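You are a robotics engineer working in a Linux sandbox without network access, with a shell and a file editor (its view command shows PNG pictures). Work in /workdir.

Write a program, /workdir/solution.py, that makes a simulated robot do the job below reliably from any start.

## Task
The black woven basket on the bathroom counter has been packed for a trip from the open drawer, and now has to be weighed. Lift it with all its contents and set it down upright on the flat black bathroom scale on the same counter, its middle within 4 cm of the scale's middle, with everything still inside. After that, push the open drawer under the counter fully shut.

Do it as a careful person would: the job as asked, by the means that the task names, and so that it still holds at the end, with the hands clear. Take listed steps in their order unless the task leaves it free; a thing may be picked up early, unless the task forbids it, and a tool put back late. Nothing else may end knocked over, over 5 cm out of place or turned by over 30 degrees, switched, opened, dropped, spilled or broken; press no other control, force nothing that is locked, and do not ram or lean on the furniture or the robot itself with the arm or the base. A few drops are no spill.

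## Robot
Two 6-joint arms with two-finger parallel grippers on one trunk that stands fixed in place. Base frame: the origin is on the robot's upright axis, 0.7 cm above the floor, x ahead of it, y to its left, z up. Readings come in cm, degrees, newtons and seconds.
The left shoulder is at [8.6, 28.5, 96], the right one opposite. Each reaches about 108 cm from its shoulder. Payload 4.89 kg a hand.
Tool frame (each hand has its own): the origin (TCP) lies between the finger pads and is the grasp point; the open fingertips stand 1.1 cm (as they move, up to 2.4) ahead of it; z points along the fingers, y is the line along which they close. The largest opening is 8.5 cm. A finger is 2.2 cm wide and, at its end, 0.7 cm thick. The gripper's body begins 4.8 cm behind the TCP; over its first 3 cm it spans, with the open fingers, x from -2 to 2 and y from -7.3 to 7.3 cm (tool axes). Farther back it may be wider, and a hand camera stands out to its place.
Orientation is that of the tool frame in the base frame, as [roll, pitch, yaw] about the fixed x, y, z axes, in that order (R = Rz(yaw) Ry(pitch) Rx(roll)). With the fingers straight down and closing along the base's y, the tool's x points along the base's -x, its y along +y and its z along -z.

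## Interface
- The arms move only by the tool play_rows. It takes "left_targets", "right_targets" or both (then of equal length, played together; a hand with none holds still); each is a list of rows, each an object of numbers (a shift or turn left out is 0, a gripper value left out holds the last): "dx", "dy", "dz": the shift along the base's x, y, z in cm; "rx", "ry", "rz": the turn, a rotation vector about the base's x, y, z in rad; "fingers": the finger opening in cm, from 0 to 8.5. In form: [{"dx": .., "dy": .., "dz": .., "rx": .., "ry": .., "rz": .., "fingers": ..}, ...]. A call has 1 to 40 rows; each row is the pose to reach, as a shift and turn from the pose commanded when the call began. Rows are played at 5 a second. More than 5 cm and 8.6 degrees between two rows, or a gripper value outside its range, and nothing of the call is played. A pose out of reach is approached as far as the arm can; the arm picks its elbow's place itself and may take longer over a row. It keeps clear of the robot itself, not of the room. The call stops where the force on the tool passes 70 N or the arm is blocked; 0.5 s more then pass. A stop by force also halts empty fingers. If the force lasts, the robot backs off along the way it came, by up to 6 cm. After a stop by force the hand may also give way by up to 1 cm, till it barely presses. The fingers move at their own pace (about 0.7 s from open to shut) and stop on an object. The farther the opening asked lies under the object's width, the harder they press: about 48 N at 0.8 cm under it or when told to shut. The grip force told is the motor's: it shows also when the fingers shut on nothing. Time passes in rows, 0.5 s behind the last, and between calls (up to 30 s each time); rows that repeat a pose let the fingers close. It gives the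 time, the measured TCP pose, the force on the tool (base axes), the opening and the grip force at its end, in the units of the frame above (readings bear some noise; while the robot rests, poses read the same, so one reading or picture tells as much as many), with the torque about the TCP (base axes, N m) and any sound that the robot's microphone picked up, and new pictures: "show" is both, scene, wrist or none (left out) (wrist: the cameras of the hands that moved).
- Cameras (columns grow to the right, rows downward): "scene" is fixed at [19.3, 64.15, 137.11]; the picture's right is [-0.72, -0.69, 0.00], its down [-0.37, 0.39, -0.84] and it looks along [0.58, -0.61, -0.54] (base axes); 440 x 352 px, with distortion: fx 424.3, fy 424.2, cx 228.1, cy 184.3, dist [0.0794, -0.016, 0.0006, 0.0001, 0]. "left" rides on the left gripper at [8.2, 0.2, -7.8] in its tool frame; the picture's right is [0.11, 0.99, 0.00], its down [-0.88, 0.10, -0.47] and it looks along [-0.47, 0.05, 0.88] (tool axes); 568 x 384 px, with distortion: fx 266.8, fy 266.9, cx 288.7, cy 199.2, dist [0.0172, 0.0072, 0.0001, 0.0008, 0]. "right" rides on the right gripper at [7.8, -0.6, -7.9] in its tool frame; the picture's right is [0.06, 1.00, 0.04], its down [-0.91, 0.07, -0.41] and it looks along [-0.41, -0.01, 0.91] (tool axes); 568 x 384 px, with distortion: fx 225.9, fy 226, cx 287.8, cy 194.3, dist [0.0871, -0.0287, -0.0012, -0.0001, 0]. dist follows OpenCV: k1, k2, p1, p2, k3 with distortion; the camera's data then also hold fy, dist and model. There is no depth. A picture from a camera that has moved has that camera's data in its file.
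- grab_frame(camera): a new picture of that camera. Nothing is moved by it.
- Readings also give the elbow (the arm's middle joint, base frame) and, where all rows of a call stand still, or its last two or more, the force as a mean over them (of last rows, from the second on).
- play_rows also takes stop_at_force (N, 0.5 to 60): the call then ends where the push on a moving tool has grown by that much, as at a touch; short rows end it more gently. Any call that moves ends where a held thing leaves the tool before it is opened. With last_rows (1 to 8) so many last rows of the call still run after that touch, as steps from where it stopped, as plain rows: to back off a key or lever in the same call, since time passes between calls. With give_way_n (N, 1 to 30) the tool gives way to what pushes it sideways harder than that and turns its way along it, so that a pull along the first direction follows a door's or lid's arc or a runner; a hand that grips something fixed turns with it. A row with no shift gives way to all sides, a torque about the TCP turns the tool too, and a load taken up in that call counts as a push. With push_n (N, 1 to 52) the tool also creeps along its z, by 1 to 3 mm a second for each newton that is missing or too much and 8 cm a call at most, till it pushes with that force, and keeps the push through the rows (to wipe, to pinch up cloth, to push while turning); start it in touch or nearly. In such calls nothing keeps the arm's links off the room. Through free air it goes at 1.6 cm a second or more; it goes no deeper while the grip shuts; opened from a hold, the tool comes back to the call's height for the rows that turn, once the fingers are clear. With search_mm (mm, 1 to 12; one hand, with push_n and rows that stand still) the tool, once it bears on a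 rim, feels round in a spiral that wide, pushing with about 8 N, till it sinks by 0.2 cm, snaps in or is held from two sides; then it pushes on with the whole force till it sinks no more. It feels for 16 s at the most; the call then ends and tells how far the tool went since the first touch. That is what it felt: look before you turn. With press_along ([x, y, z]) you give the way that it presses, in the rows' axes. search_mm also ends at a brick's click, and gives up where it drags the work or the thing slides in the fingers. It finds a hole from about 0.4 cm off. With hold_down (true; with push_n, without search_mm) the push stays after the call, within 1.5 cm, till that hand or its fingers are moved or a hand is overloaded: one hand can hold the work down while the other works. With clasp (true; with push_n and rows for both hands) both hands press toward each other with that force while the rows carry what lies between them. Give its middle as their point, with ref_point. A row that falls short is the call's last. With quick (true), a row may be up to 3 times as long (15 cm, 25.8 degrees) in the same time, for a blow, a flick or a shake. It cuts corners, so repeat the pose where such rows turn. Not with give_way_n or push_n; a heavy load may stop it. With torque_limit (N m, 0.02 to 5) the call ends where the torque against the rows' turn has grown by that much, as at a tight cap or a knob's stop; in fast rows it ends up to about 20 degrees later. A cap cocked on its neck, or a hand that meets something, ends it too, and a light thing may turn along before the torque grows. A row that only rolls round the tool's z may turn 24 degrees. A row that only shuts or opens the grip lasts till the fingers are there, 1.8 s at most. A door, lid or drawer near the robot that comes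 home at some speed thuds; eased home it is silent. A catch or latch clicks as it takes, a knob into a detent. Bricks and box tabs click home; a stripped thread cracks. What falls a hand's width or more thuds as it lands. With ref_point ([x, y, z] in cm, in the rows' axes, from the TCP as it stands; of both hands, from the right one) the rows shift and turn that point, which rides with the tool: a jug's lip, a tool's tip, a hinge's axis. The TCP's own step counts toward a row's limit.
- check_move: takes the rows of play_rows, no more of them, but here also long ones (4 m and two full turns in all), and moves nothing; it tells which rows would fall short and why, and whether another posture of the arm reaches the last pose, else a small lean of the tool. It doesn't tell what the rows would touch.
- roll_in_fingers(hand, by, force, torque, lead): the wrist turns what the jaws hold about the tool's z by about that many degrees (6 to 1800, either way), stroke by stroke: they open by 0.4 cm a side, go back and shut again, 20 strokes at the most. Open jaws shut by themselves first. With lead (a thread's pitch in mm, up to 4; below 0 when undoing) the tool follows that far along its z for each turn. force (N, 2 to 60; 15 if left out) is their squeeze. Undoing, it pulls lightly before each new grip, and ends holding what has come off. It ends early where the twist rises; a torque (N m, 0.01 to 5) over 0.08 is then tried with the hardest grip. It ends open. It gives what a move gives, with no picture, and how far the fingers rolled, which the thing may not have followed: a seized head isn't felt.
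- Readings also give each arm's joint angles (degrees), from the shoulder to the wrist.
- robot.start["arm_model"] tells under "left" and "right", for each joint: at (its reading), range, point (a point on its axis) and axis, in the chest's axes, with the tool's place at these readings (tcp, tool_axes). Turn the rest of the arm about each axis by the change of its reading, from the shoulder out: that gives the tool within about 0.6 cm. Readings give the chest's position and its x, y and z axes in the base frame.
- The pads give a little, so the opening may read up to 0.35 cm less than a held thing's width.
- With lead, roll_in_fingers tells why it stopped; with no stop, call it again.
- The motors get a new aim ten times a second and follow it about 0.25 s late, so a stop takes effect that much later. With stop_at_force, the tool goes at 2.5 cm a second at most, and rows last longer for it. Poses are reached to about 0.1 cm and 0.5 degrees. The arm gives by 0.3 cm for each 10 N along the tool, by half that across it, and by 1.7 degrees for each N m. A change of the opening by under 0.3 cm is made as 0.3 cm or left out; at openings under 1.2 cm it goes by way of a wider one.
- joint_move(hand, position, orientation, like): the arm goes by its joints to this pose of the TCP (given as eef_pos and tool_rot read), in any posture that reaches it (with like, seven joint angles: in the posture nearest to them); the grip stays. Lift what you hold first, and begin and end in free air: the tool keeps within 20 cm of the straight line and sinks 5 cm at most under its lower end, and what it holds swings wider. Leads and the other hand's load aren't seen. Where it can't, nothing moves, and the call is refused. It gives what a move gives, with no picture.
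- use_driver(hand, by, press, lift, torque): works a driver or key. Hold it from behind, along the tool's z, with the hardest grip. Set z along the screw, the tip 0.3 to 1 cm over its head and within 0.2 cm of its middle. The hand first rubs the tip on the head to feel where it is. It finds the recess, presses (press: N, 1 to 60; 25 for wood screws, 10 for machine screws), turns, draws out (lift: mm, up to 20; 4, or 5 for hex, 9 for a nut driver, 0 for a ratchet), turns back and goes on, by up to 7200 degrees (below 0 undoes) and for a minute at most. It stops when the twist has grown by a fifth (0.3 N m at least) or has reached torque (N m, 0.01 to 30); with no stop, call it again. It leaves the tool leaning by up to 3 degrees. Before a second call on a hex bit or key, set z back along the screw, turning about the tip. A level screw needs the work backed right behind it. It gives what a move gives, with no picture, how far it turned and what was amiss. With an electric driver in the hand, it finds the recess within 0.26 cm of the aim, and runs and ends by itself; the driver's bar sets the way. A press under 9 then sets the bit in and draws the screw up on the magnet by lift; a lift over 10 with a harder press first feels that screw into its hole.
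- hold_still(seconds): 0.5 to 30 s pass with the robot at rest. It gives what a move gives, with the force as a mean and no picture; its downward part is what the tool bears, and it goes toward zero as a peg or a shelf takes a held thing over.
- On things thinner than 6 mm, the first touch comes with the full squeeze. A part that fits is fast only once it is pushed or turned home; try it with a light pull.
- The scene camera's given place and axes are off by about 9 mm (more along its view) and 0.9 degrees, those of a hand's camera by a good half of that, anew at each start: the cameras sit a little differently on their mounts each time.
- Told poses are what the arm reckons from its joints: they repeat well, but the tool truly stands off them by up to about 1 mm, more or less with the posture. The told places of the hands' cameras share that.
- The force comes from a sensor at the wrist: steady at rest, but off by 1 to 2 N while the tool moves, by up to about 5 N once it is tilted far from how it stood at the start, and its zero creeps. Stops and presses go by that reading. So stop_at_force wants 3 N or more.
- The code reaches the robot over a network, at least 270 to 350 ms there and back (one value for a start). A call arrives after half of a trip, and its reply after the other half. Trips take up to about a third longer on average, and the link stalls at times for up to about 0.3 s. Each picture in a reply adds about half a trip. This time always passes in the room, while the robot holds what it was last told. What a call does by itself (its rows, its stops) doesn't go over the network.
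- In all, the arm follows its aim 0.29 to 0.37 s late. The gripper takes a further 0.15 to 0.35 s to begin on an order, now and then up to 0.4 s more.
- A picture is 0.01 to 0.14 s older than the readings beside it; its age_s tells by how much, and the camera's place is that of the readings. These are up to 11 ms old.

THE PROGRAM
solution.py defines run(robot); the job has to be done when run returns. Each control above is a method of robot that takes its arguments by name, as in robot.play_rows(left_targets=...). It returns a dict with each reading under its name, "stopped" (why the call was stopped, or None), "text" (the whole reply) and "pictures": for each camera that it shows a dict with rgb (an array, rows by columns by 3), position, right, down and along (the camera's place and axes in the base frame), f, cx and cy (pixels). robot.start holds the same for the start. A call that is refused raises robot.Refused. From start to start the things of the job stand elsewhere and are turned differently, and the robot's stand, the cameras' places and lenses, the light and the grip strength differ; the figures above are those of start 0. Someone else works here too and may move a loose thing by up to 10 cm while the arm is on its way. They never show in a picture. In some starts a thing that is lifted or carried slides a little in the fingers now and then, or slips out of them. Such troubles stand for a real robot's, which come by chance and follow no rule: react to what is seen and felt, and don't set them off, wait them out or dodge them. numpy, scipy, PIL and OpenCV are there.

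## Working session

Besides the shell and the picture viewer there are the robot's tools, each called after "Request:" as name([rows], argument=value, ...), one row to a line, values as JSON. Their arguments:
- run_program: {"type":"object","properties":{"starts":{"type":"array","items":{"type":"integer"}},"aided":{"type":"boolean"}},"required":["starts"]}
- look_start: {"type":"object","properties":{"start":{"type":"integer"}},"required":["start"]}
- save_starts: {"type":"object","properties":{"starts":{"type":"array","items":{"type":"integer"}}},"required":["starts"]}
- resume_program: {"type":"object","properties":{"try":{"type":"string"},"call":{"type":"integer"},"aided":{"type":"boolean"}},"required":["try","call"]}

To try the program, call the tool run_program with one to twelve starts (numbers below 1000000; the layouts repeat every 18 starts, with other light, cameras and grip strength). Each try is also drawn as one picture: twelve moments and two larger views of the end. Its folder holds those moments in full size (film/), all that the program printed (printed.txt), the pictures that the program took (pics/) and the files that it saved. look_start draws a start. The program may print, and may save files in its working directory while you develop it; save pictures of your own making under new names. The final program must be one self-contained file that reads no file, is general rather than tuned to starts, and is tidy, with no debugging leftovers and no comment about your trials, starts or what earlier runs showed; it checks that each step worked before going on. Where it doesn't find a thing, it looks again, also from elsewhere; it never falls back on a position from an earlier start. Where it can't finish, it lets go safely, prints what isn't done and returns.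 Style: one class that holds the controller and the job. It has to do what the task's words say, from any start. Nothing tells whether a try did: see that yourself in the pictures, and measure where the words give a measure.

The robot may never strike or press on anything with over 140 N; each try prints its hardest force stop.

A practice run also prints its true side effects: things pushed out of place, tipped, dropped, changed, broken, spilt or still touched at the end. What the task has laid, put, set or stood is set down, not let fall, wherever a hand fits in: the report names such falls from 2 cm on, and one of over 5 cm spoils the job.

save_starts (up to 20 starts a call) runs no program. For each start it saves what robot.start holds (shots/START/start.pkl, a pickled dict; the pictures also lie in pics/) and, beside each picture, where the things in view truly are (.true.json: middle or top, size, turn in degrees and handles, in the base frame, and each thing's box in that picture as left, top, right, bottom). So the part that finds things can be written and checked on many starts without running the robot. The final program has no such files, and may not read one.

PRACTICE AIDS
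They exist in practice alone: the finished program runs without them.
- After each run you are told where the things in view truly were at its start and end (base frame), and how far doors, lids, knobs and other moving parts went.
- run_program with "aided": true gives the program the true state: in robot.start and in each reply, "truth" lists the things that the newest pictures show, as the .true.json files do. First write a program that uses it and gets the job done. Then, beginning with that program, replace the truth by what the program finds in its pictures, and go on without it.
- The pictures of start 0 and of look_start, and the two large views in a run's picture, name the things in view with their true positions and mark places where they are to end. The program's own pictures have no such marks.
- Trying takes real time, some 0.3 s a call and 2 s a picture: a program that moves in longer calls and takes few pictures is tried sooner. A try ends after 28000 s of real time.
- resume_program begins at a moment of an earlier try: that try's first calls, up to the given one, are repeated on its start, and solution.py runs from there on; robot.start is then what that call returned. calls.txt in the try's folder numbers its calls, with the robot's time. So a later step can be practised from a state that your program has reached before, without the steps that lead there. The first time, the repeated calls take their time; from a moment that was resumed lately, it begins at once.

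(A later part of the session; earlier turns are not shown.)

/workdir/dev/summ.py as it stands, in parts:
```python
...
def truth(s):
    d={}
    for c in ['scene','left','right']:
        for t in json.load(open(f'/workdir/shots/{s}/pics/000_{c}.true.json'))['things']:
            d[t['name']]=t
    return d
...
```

View /workdir/dev/m_scene0.png

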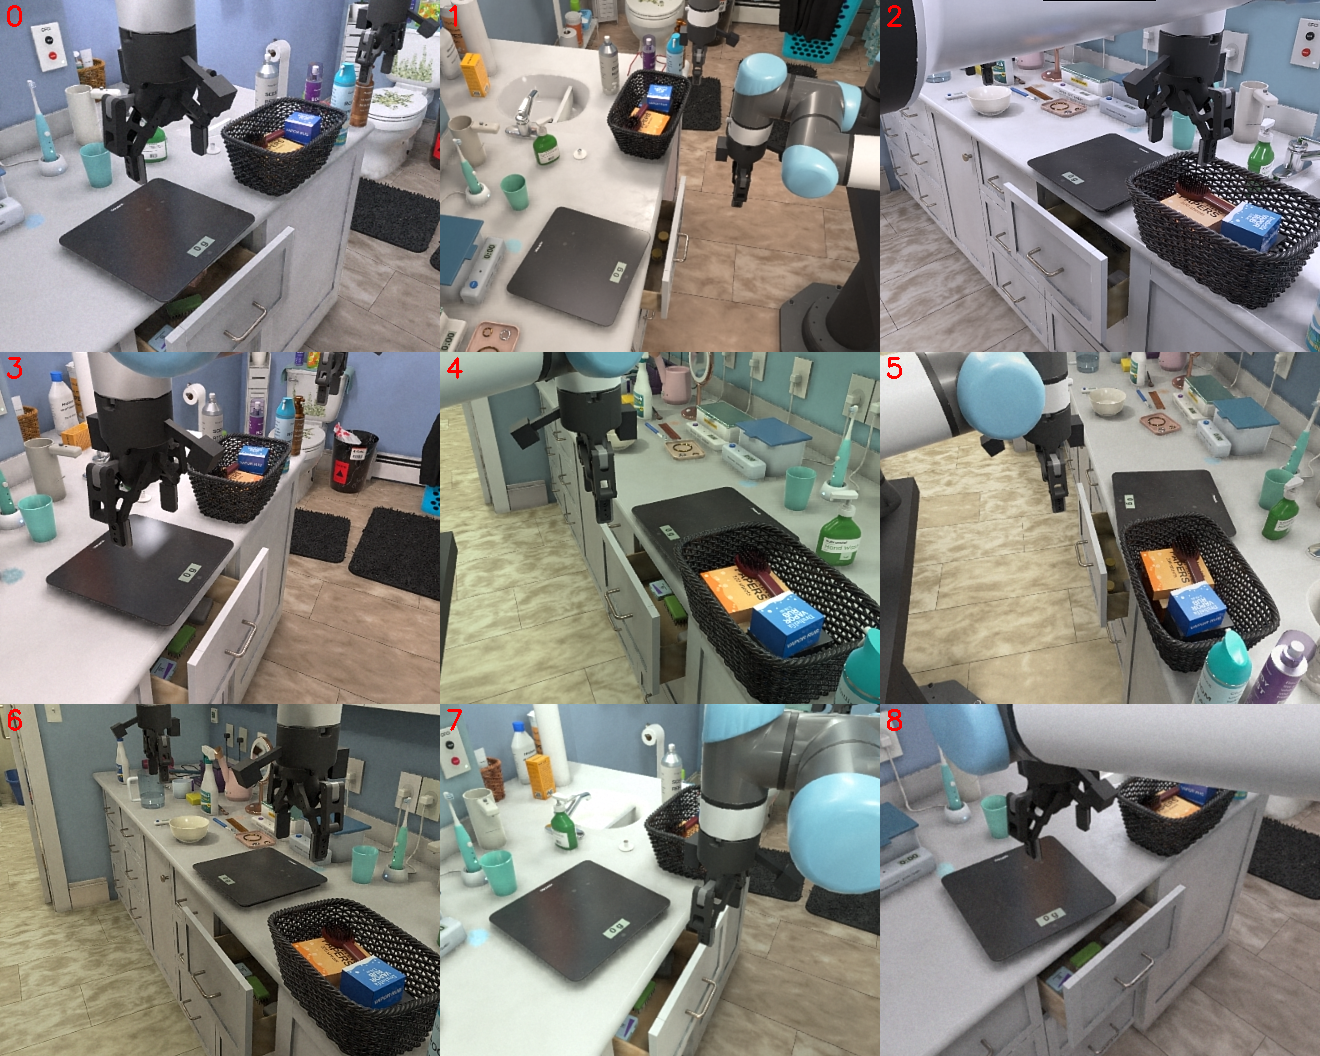

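View /workdir/dev/m_scene1.png

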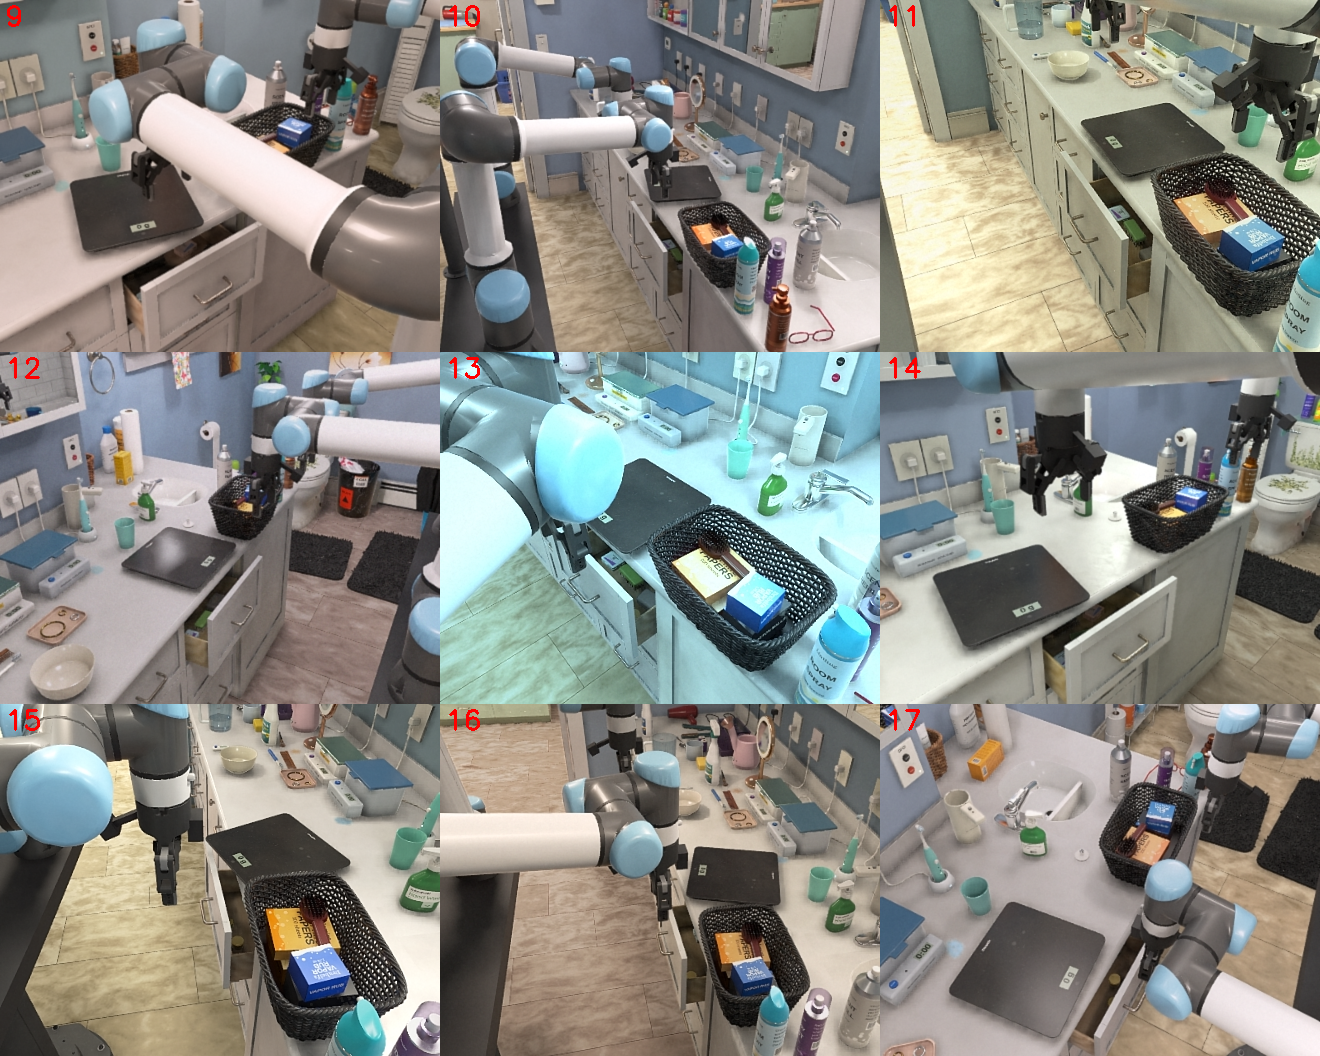

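View /workdir/dev/m_right0.png

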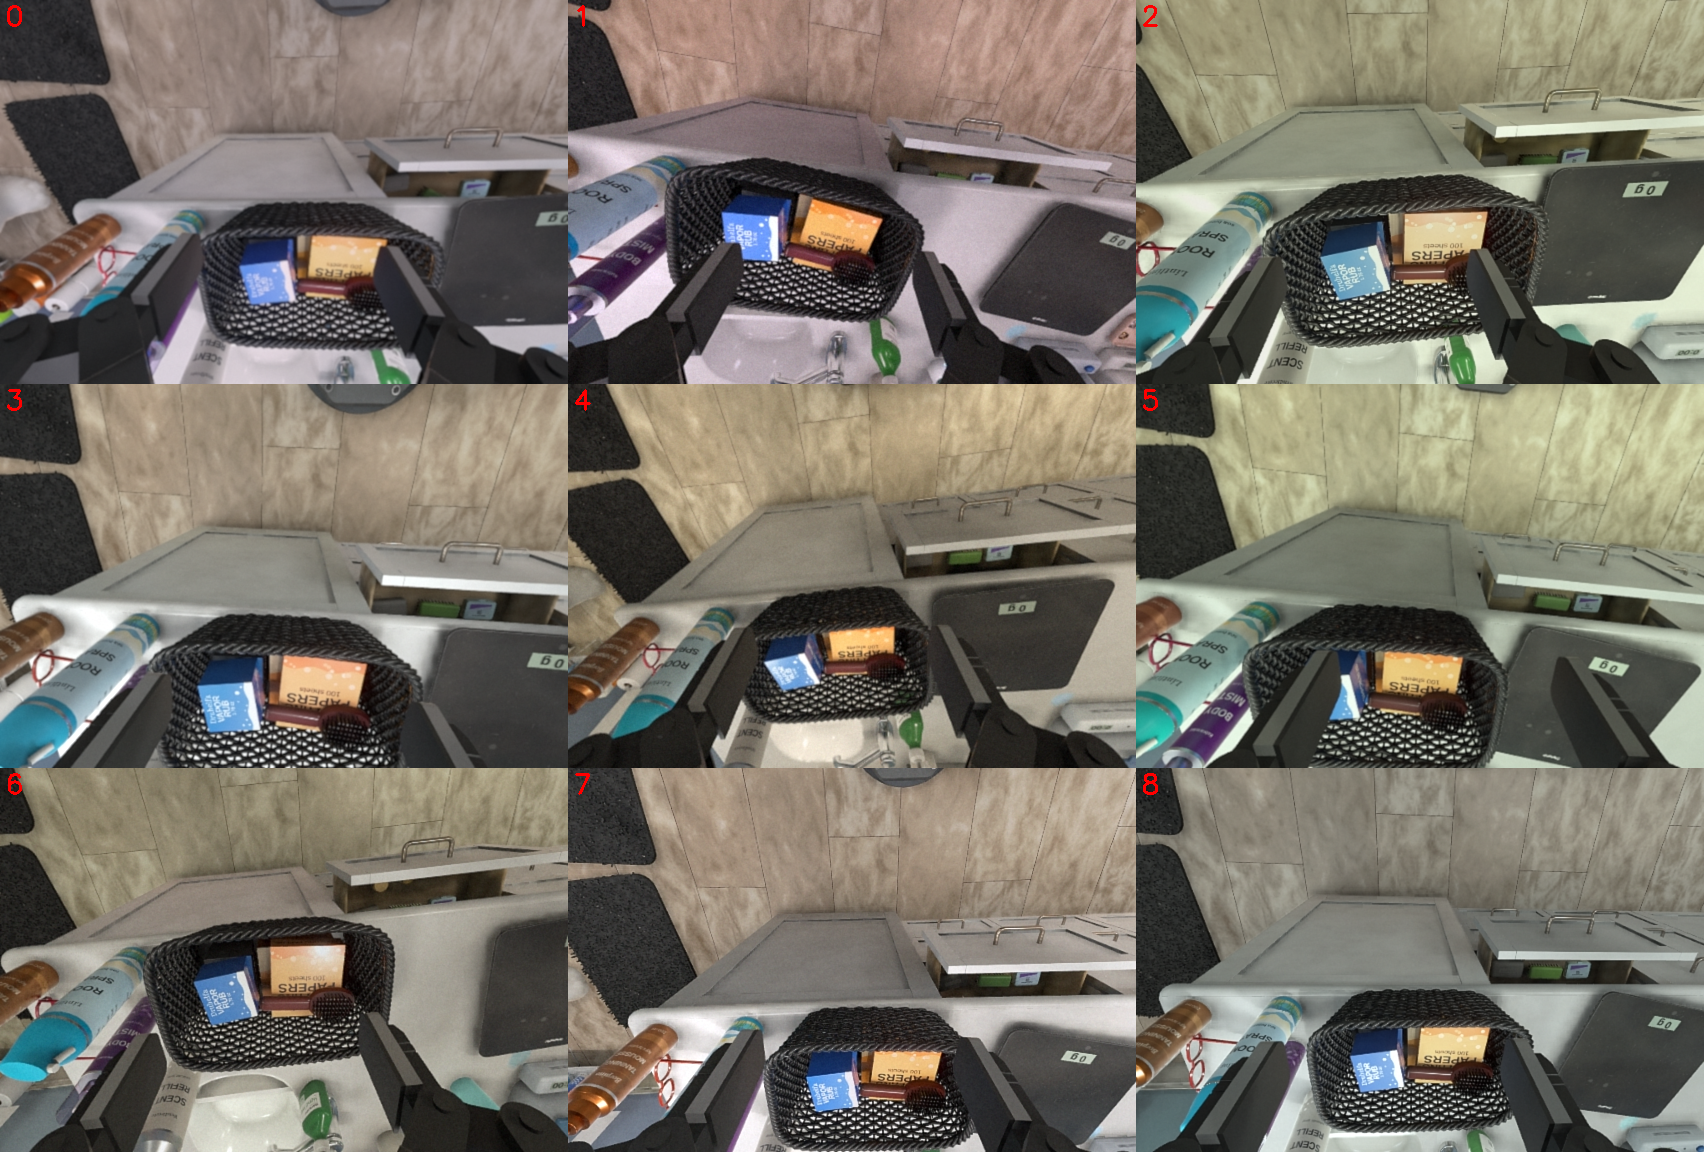

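View /workdir/dev/m_left0.png

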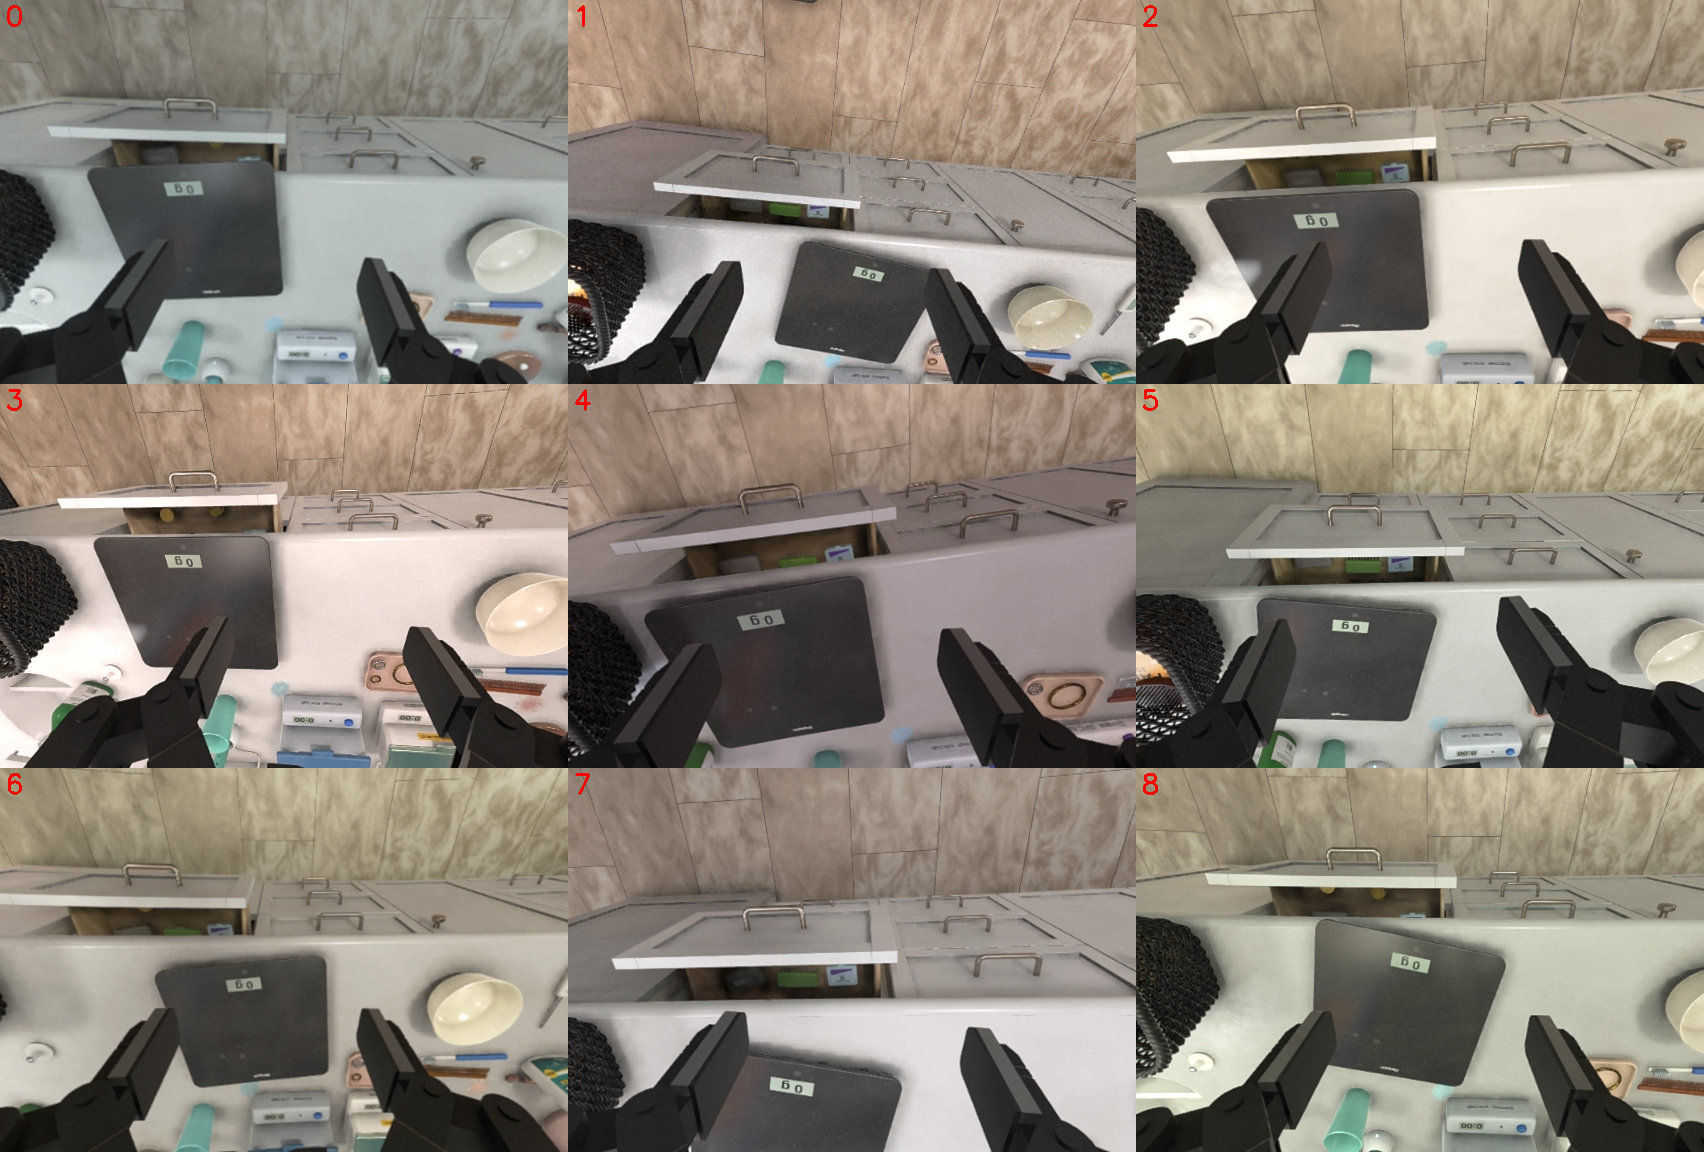

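```bash
cd /workdir; python3 -c "
import pkgutil; print([m.name for m in pkgutil.iter_modules() if 'site-packages' in str(m.module_finder)])"; which gcc g++ cc; free -g
cat > dev/base.py <<'E'
import numpy as np, pickle, cv2
from scipy.spatial.transform import Rotation as Rot
DOWN=np.diag([-1.,1,-1])
def Rz(d): return Rot.from_euler('z',d,degrees=True).as_matrix()
def Ry(d): return Rot.from_euler('y',d,degrees=True).as_matrix()
def Rx(d): return Rot.from_euler('x',d,degrees=True).as_matrix()
class B:
    def __init__(s,robot):
        s.r=robot; s.last=robot.start; s.n=0; s.truth={}
        s.upd(robot.start)
    def upd(s,r):
        if 'left_eef_pos' in r: s.last=r
        t=r.get('truth') or []
        if isinstance(t,dict): t=t.get('things',[])
        for x in t: s.truth[x['name']]=x
        return r
    def pose(s,h):
        return np.array(s.last[h+'_eef_pos'],float),Rot.from_euler('xyz',s.last[h+'_tool_rot'],degrees=True).as_matrix()
    def move(s,goals,step=4.5,turn=8,hold=0,**kw):
        d={}
        n=1
        for h,(p,R,f) in goals.items():
            p0,R0=s.pose(h)
            dp=np.zeros(3) if p is None else np.array(p)-p0
            rv=np.zeros(3) if R is None else Rot.from_matrix(R@R0.T).as_rotvec()
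            d[h]=(dp,rv,f); n=max(n,int(np.ceil(np.linalg.norm(dp)/step)),int(np.ceil(np.degrees(np.linalg.norm(rv))/turn)))
        n=min(n,40-hold)
        a={}
        for h,(dp,rv,f) in d.items():
            rows=[]
            for i in list(range(1,n+1))+[n]*hold:
                row=dict(zip(['dx','dy','dz','rx','ry','rz'],map(float,np.r_[dp,rv]*i/n)))
                if f is not None: row['fingers']=f
                rows.append(row)
            a[h+'_targets']=rows
        r=s.upd(s.r.play_rows(**a,**kw))
        if r['stopped']: print('STOPPED',r['stopped'])
        return r
    def show(s,tag,hs=('left','right')):
        for h in hs: print(tag,h,'t',s.last['time'],*[s.last[h+'_'+k] for k in ['eef_pos','tool_rot','contact_force','moment','opening','finger_force','joint angles']])
    def snap(s,tag,cams):
        out={}
        for c in cams:
            r=s.upd(s.r.grab_frame(camera=c)); out[c]=r['pictures'][c]
        pickle.dump(dict(pics=out,state={k:v for k,v in s.last.items() if k not in('pictures',)},truth=dict(s.truth)),open(f'snap_{tag}.pkl','wb'))
        return out
E
cat dev/base.py > solution.py; cat >> solution.py <<'E'
def run(robot):
    b=B(robot)
    t=b.truth['black woven basket']; c=np.array(t['centre']); W,L,H=t['size']; yaw=(t['yaw']+90)%180-90; top=t['foot_top_z'][1]
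    sc=np.array(b.truth['bathroom scale pan']['top'])
    r=b.move({'right':([c[0]-3,c[1],top+22],Ry(15)@DOWN,8.5),'left':([70,28,top+20],Ry(10)@DOWN,8.5)})
    print(r['text'])
    b.snap('a',['left','right'])
    b.move({'right':([55,-45,top+25],Rz(35)@Ry(-10)@DOWN,8.5)})
    R=Rz(yaw)@Ry(-20)@Rz(-90)@DOWN
    g=np.array([c[0],c[1],top])+Rz(yaw)@np.array([-W/2+0.6,0,-0.6])+R[:,2]*1.2
    b.move({'left':(g-R[:,2]*10,R,5)}); b.show('pre')
    b.snap('b',['left','right','scene'])
    b.move({'left':(g,R,5)},step=1,stop_at_force=6); b.show('in',['left'])
    b.snap('c',['left'])
    r=b.move({'left':(None,None,0)},hold=3); b.show('shut',['left']); print(r['text'])
    b.snap('d',['left','right']); print(b.truth['black woven basket'])
    for i in range(4):
        b.move({'left':(g+[0,0,1.5*(i+1)],R,None)},step=0.5,hold=3); b.show('up',['left'])
        b.snap(f'e{i}',['right']); print(b.truth['black woven basket'])
    b.snap('f',['left','right','scene'])
    b.upd(robot.hold_still(seconds=8)); b.show('held',['left'])
    b.snap(f'g',['right']); print(b.truth['black woven basket'])
    b.move({'left':(g,R,None)},step=0.5,hold=3); b.show('down',['left'])
    b.move({'left':(None,None,5)},hold=2)
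    b.move({'left':(g-R[:,2]*10,R,5)},step=2)
E
```

```text
['OpenGL', 'PIL', 'absl', 'etils', 'fsspec', 'glfw', 'importlib_resources', 'mujoco', 'numpy', 'scipy', 'typing_extensions', 'zipp']
               total        used        free      shared  buff/cache   available
Mem:               3           0           3           0           0           3
Swap:              0           0           0which: no gcc in (/usr/local/sbin:/usr/local/bin:/usr/sbin:/usr/bin:/sbin:/bin)
which: no g++ in (/usr/local/sbin:/usr/local/bin:/usr/sbin:/usr/bin:/sbin:/bin)
which: no cc in (/usr/local/sbin:/usr/local/bin:/usr/sbin:/usr/bin:/sbin:/bin)
```

Request:
run_program(starts=[0], aided=true)

```text
start 0: the program ran to its end; ended at 55 s after 29 calls; force stops 0; side effects: none; picture: runs/002_start0/film.png
truly, at the start (base frame, cm): black woven basket middle [76.2, -14.6, 85.7], turned -176.0 degrees; bathroom scale pan top [79.2, 25.0, 81.4], turned -81.0 degrees; top far right counter drawer middle [74.9, 20.5, 59.5], slid to 9.73 (shut 0.0, open 37.0); vapor rub box middle [75.6, -21.1, 88.8], turned -168.0 degrees; blotting papers box middle [75.6, -9.8, 85.9], turned -90.0 degrees; room spray can middle [74.1, -36.8, 90.7], turned -90.0 degrees; hairbrush middle [78.7, -9.6, 88.9], turned 88.0 degrees; cotton balls box middle [76.7, -21.0, 83.0], turned -176.0 degrees; heat patches box middle [75.9, -10.7, 82.0], turned -86.0 degrees; body mist can middle [83.1, -36.2, 89.7], turned -105.0 degrees; bathroom scale middle [77.5, 24.7, 80.3], turned -81.0 degrees; tanning mousse can middle [75.7, -52.0, 88.9], turned -115.0 degrees; left arm of the red reading glasses middle [80.0, -45.3, 81.3], turned to -0.0 degrees (shut 0.0, open 80.0); scent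 refill can middle [96.3, -31.5, 90.2], turned -100.0 degrees
truly, at the end (base frame, cm): black woven basket middle [76.5, -14.7, 85.7], turned -176.0 degrees; bathroom scale pan top [79.2, 25.0, 81.4], turned -81.0 degrees; top far right counter drawer middle [74.9, 20.5, 59.5], slid to 9.73 (shut 0.0, open 37.0); vapor rub box middle [75.7, -21.2, 88.8], turned -168.0 degrees; blotting papers box middle [75.9, -9.9, 85.9], turned -90.0 degrees; hairbrush middle [78.4, -9.8, 88.9], turned 89.0 degrees; cotton balls box middle [76.9, -21.1, 83.0], turned -176.0 degrees; heat patches box middle [76.2, -10.9, 82.0], turned -86.0 degrees; room spray can middle [74.1, -36.8, 90.7], turned -90.0 degrees; body mist can middle [83.1, -36.2, 89.7], turned -105.0 degrees; tanning mousse can middle [75.7, -52.0, 88.9], turned -115.0 degrees; scent refill can middle [96.3, -31.5, 90.2], turned -100.0 degrees; left arm of the red reading glasses middle [80.0, -45.3, 81.3], turned to -0.0 degrees (shut 0.0, open 80.0); basin stopper middle [96.4, -8.7, 80.4], turned -134.0 degrees
truly, parts that move: top far right counter drawer slides from 0 (shut) to 370 (open) mm: 97.3 at the start, 97.3 to 97.3 on the way, 97.3 at the end; left arm of the red reading glasses turns from 0 (shut) to 80 (open) degrees: -0 at the start, -0 to -0 on the way, -0 at the end; soap dispenser pump slides from 0 (shut) to 13 (open) mm: -0 at the start, -0 to -0 on the way, -0 at the end; right arm of the red reading glasses turns from 0 (shut) to 80 (open) degrees: 0 at the start, 0 to 0 on the way, 0 at the end
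[-0.3, -0.7, -0.9]
left_mean force: [-0.41, -0.39, -0.19]
left_moment: [0.01, 0.6, -0.01]
left_opening: 0.8
left_finger_force: 48.0
left_joint angles: [38.0, 46.5, 0.0, 65.0, 125.8, 102.5, -49.6]
left_elbow: [29.89, 22.51, 125.3]
right_eef_pos: [55.13, -45.01, 117.07]
right_tool_rot: [-179.9, 9.7, -144.9]
right_contact_force: [-0.2, -0.2, 0.6]
right_mean force: [-0.01, -0.11, 0.68]
right_moment: [0.02, 0.0, 0.01]
right_opening: 8.5
right_finger_force: 0.1
right_joint angles: [-23.5, -6.8, 0.0, 94.1, 92.5, 81.8, -58.3]
right_elbow: [1.71, -39.3, 138.19]
left joints allow a turn about the tool's z of: [120.0, -220.0]
chest position: [0.02, -0.01, 96.01]
chest axes: [[1.0, 0.0, -0.0002], [0.0, 1.0, 0.0], [0.0002, 0.0, 1.0]]
{'name': 'black woven basket', 'centre': [76.8, -14.7, 86.8], 'size': [21.9, 31.6, 13.1], 'yaw': -176.0, 'tilt': 6, 'foot_top_z': [79.0, 94.5]}
up left t 26.2 [66.28, -15.27, 92.03] [159.0, 0.0, 94.0] [-0.4, -0.1, -6.9] [-0.08, 0.6, -0.03] 0.8 48.1 [38.3, 45.2, 0.0, 65.8, 126.8, 104.0, -49.6]
{'name': 'black woven basket', 'centre': [76.9, -14.6, 88.7], 'size': [21.9, 31.6, 13.1], 'yaw': -176.0, 'tilt': 8, 'foot_top_z': [80.6, 96.8]}
up left t 29.0 [66.26, -15.29, 93.47] [159.6, 0.1, 94.0] [-0.3, 0.0, -7.0] [-0.1, 0.63, -0.03] 0.8 48.1 [38.2, 44.6, 0.0, 64.5, 124.5, 103.5, -49.6]
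{'name': 'black woven basket', 'centre': [76.9, -14.6, 90.0], 'size': [21.9, 31.6, 13.1], 'yaw': -176.0, 'tilt': 8, 'foot_top_z': [82.0, 98.1]}
up left t 31.9 [66.31, -15.24, 94.94] [160.3, -0.1, 94.1] [-0.2, 0.2, -6.3] [-0.14, 0.67, -0.04] 0.8 47.9 [38.1, 44.0, 0.0, 62.9, 121.7, 103.2, -49.6]
{'name': 'black woven basket', 'centre': [76.9, -14.5, 91.4], 'size': [21.9, 31.6, 13.1], 'yaw': -176.0, 'tilt': 7, 'foot_top_z': [83.5, 99.2]}
up left t 34.9 [66.28, -15.31, 96.45] [160.1, 0.1, 94.1] [-0.6, 0.4, -6.6] [-0.12, 0.58, -0.04] 0.8 48.1 [38.1, 43.4, 0.0, 61.8, 120.2, 103.2, -49.5]
{'name': 'black woven basket', 'centre': [76.9, -14.6, 92.9], 'size': [21.9, 31.6, 13.1], 'yaw': -176.0, 'tilt': 7, 'foot_top_z': [85.0, 100.9]}
held left t 46.0 [66.28, -15.31, 96.45] [160.1, 0.1, 94.1] [-0.5, 0.4, -6.5] [-0.12, 0.6, -0.04] 0.8 47.5 [38.1, 43.4, 0.0, 61.8, 120.2, 103.2, -49.5]
{'name': 'black woven basket', 'centre': [76.9, -14.6, 92.9], 'size': [21.9, 31.6, 13.1], 'yaw': -176.0, 'tilt': 7, 'foot_top_z': [85.0, 100.9]}
down left t 50.5 [66.27, -15.28, 90.56] [160.1, 0.1, 94.1] [-0.4, 0.4, -6.3] [-0.13, 0.65, -0.04] 0.8 47.1 [38.1, 46.2, 0.0, 65.9, 127.1, 103.2, -49.6]
```

```bash
cd /workdir; ls runs/002_start0 runs/002_start0/pics; head -70 runs/002_start0/printed.txt | cut -c1-250; cat runs/002_start0/calls.txt | cut -c1-150| head
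```

```text
runs/002_start0:
calls.txt
film
film.png
pics
printed.txt
snap_a.pkl
snap_b.pkl
snap_c.pkl
snap_d.pkl
snap_e0.pkl
snap_e1.pkl
snap_e2.pkl
snap_e3.pkl
snap_f.pkl
snap_g.pkl
solution.py

runs/002_start0/pics:
000_left.json
000_left.png
000_right.json
000_right.png
000_scene.json
000_scene.png
002_left.json
002_left.png
003_right.json
003_right.png
007_left.json
007_left.png
008_right.json
008_right.png
010_scene.json
010_scene.png
013_left.json
013_left.png
015_left.json
015_left.png
016_right.json
016_right.png
019_right.json
019_right.png
021_right.json
021_right.png
024_right.json
024_right.png
026_right.json
026_right.png
027_left.json
027_left.png
028_right.json
028_right.png
029_scene.json
029_scene.png
032_right.json
032_right.png
time: 2.5
left_eef_pos: [69.97, 28.04, 112.32]
left_tool_rot: [-179.8, -10.0, 180.0]
left_contact_force: [-0.2, 0.8, 0.2]
left_moment: [-0.11, -0.05, -0.01]
left_opening: 8.5
left_finger_force: 0.1
left_joint angles: [0.4, 27.3, 0.0, 56.7, 73.9, 89.8, 0.4]
left_elbow: [25.5, 41.22, 133.8]
right_eef_pos: [73.14, -14.51, 114.31]
right_tool_rot: [-180.0, -14.7, 180.0]
right_contact_force: [-1.1, -0.3, 0.8]
right_moment: [0.05, -0.16, -0.02]
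right_opening: 8.5
right_finger_force: 0.0
right_joint angles: [10.7, 47.9, 0.0, 18.4, 51.8, 87.3, 10.3]
right_elbow: [36.9, -35.39, 124.48]
left joints allow a turn about the tool's z of: [170.0, -170.0]
right joints allow a turn about the tool's z of: [160.0, -180.0]
chest position: [-0.0, -0.01, 96.01]
chest axes: [[1.0, 0.0, 0.0], [0.0, 1.0, 0.0], [0.0, 0.0, 1.0]]
pre left t 11.4 [62.96, -15.47, 99.76] [160.0, -0.1, 94.0] [-0.4, 0.0, 0.0] [0.0, -0.07, -0.02] 5.04 0.0 [39.8, 39.1, 0.0, 64.3, 118.0, 103.8, -48.0]
pre right t 11.4 [55.11, -44.99, 117.09] [-179.9, 9.7, -144.9] [0.1, -0.1, 0.7] [0.0, 0.03, 0.01] 8.5 0.1 [-23.5, -6.8, 0.0, 94.1, 92.4, 81.8, -58.3]
in left t 17.9 [66.28, -15.36, 90.47] [160.0, -0.1, 94.0] [-0.4, -0.1, 0.6] [-0.01, -0.04, 0.0] 5.04 0.1 [38.2, 46.3, 0.0, 65.8, 127.2, 103.3, -49.6]
shut left t 21.9 [66.26, -15.4, 90.47] [161.1, 0.1, 94.0] [-0.3, -0.7, -0.9] [0.01, 0.6, -0.01] 0.8 48.0 [38.0, 46.5, 0.0, 65.0, 125.8, 102.5, -49.6]
time: 21.9
left_eef_pos: [66.26, -15.4, 90.47]
left_tool_rot: [161.1, 0.1, 94.0]
left_contact_force: [-0.3, -0.7, -0.9]
left_mean force: [-0.41, -0.39, -0.19]
left_moment: [0.01, 0.6, -0.01]
left_opening: 0.8
left_finger_force: 48.0
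left_joint angles: [38.0, 46.5, 0.0, 65.0, 125.8, 102.5, -49.6]
left_elbow: [29.89, 22.51, 125.3]
right_eef_pos: [55.13, -45.01, 117.07]
right_tool_rot: [-179.9, 9.7, -144.9]
right_contact_force: [-0.2, -0.2, 0.6]
right_mean force: [-0.01, -0.11, 0.68]
right_moment: [0.02, 0.0, 0.01]
right_opening: 8.5
right_finger_force: 0.1
right_joint angles: [-23.5, -6.8, 0.0, 94.1, 92.5, 81.8, -58.3]
right_elbow: [1.71, -39.3, 138.19]
left joints allow a turn about the tool's z of: [120.0, -220.0]
chest position: [0.02, -0.01, 96.01]
chest axes: [[1.0, 0.0, -0.0002], [0.0, 1.0, 0.0], [0.0002, 0.0, 1.0]]
{'name': 'black woven basket', 'centre': [76.8, -14.7, 86.8], 'size': [21.9, 31.6, 13.1], 'yaw': -176.0, 'tilt': 6, 'foot_top_z': [79.0, 94.5]}
up left t 26.2 [66.28, -15.27, 92.03] [159.0, 0.0, 94.0] [-0.4, -0.1, -6.9] [-0.08, 0.6, -0.03] 0.8 48.1 [38.3, 45.2, 0.0, 65.8, 126.8, 104.0, -49.6]
{'name': 'black woven basket', 'centre': [76.9, -14.6, 88.7], 'size': [21.9, 31.6, 13.1], 'yaw': -176.0, 'tilt': 8, 'foot_top_z': [80.6, 96.8]}
up left t 29.0 [66.26, -15.29, 93.47] [159.6, 0.1, 94.0] [-0.3, 0.0, -7.0] [-0.1, 0.63, -0.03] 0.8 48.1 [38.2, 44.6, 0.0, 64.5, 124.5, 103.5, -49.6]
{'name': 'black woven basket', 'centre': [76.9, -14.6, 90.0], 'size': [21.9, 31.6, 13.1], 'yaw': -176.0, 'tilt': 8, 'foot_top_z': [82.0, 98.1]}
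up left t 31.9 [66.31, -15.24, 94.94] [160.3, -0.1, 94.1] [-0.2, 0.2, -6.3] [-0.14, 0.67, -0.04] 0.8 47.9 [38.1, 44.0, 0.0, 62.9, 121.7, 103.2, -49.6]
{'name': 'black woven basket', 'centre': [76.9, -14.5, 91.4], 'size': [21.9, 31.6, 13.1], 'yaw': -176.0, 'tilt': 7, 'foot_top_z': [83.5, 99.2]}
up left t 34.9 [66.28, -15.31, 96.45] [160.1, 0.1, 94.1] [-0.6, 0.4, -6.6] [-0.12, 0.58, -0.04] 0.8 48.1 [38.1, 43.4, 0.0, 61.8, 120.2, 103.2, -49.5]
{'name': 'black woven basket', 'centre': [76.9, -14.6, 92.9], 'size': [21.9, 31.6, 13.1], 'yaw': -176.0, 'tilt': 7, 'foot_top_z': [85.0, 100.9]}
held left t 46.0 [66.28, -15.31, 96.45] [160.1, 0.1, 94.1] [-0.5, 0.4, -6.5] [-0.12, 0.6, -0.04] 0.8 47.5 [38.1, 43.4, 0.0, 61.8, 120.2, 103.2, -49.5]
{'name': 'black woven basket', 'centre': [76.9, -14.6, 92.9], 'size': [21.9, 31.6, 13.1], 'yaw': -176.0, 'tilt': 7, 'foot_top_z': [85.0, 100.9]}
down left t 50.5 [66.27, -15.28, 90.56] [160.1, 0.1, 94.1] [-0.4, 0.4, -6.3] [-0.13, 0.65, -0.04] 0.8 47.1 [38.1, 46.2, 0.0, 65.9, 127.1, 103.2, -49.6]
1 2.5 s play_rows
2 2.9 s grab_frame
3 3.5 s grab_frame
4 7.1 s play_rows
5 11.4 s play_rows
6 11.7 s grab_frame
7 12.3 s grab_frame
8 12.8 s grab_frame
9 17.9 s play_rows
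10 18.2 s grab_frame
```

View /workdir/runs/002_start0/film.png

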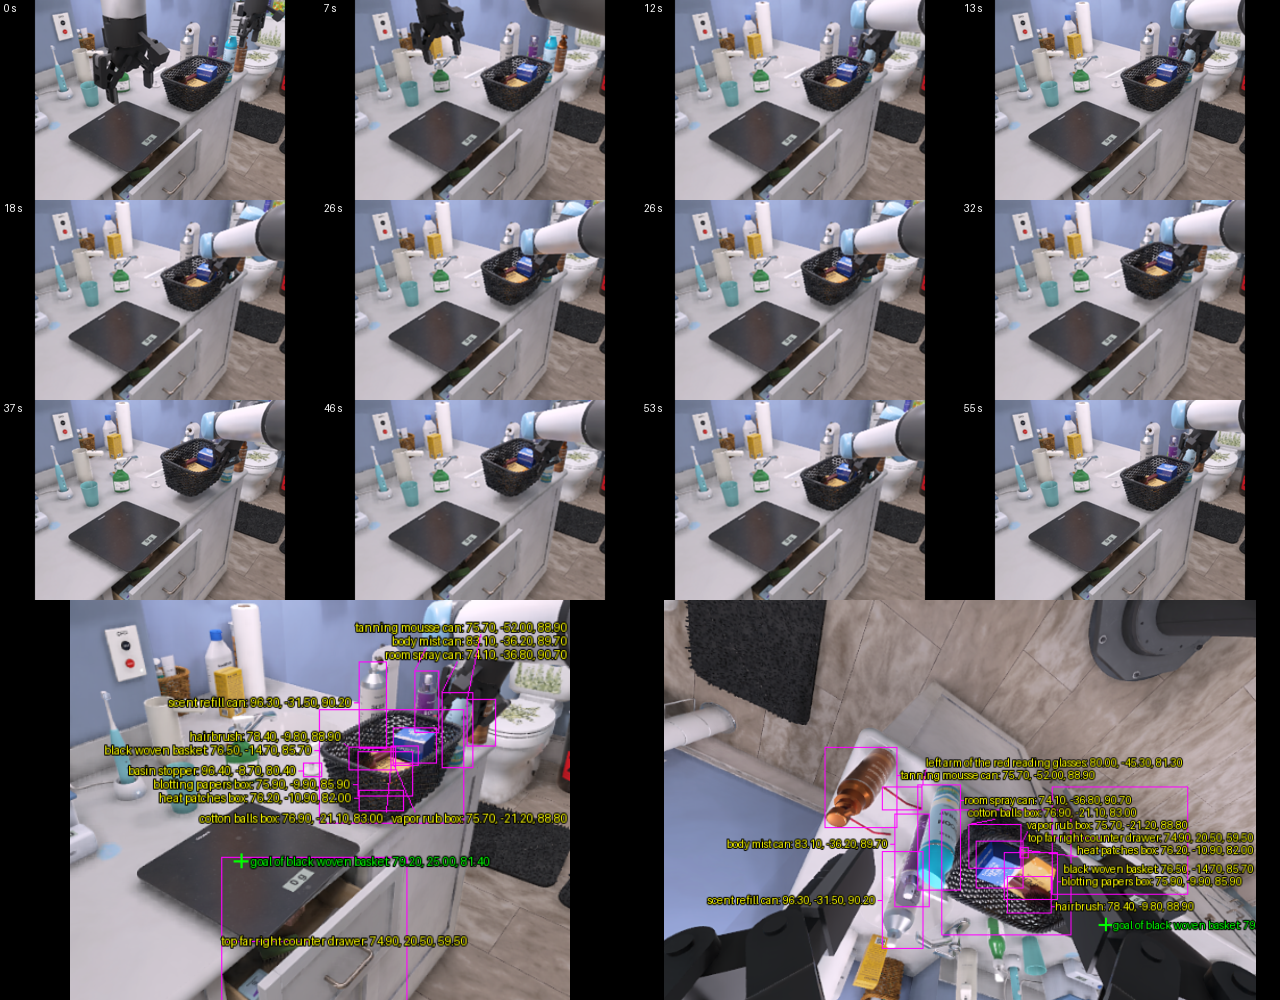

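```bash
cd /workdir; cat > dev/tile.py <<'E'
import cv2,numpy as np,sys
def tile(ims,n,out,sc=1.0):
    h=max(i.shape[0] for i in ims); w=max(i.shape[1] for i in ims)
    ims=[cv2.copyMakeBorder(i,0,h-i.shape[0],0,w-i.shape[1],0) for i in ims]
    while len(ims)%n: ims.append(np.zeros_like(ims[0]))
    m=np.vstack([np.hstack(ims[i:i+n]) for i in range(0,len(ims),n)])
    if sc!=1: m=cv2.resize(m,None,fx=sc,fy=sc,interpolation=cv2.INTER_AREA if sc<1 else cv2.INTER_CUBIC)
    cv2.imwrite(out,m)
if __name__=='__main__':
    tile([cv2.imread(f) for f in sys.argv[3:]],int(sys.argv[1]),'/workdir/dev/t.png',float(sys.argv[2]))
E
cd runs/002_start0/pics; python3 /workdir/dev/tile.py 3 1 002_left.png 003_right.png 007_left.png 013_left.png 027_left.png 028_right.png
```

```text
(no output)
```

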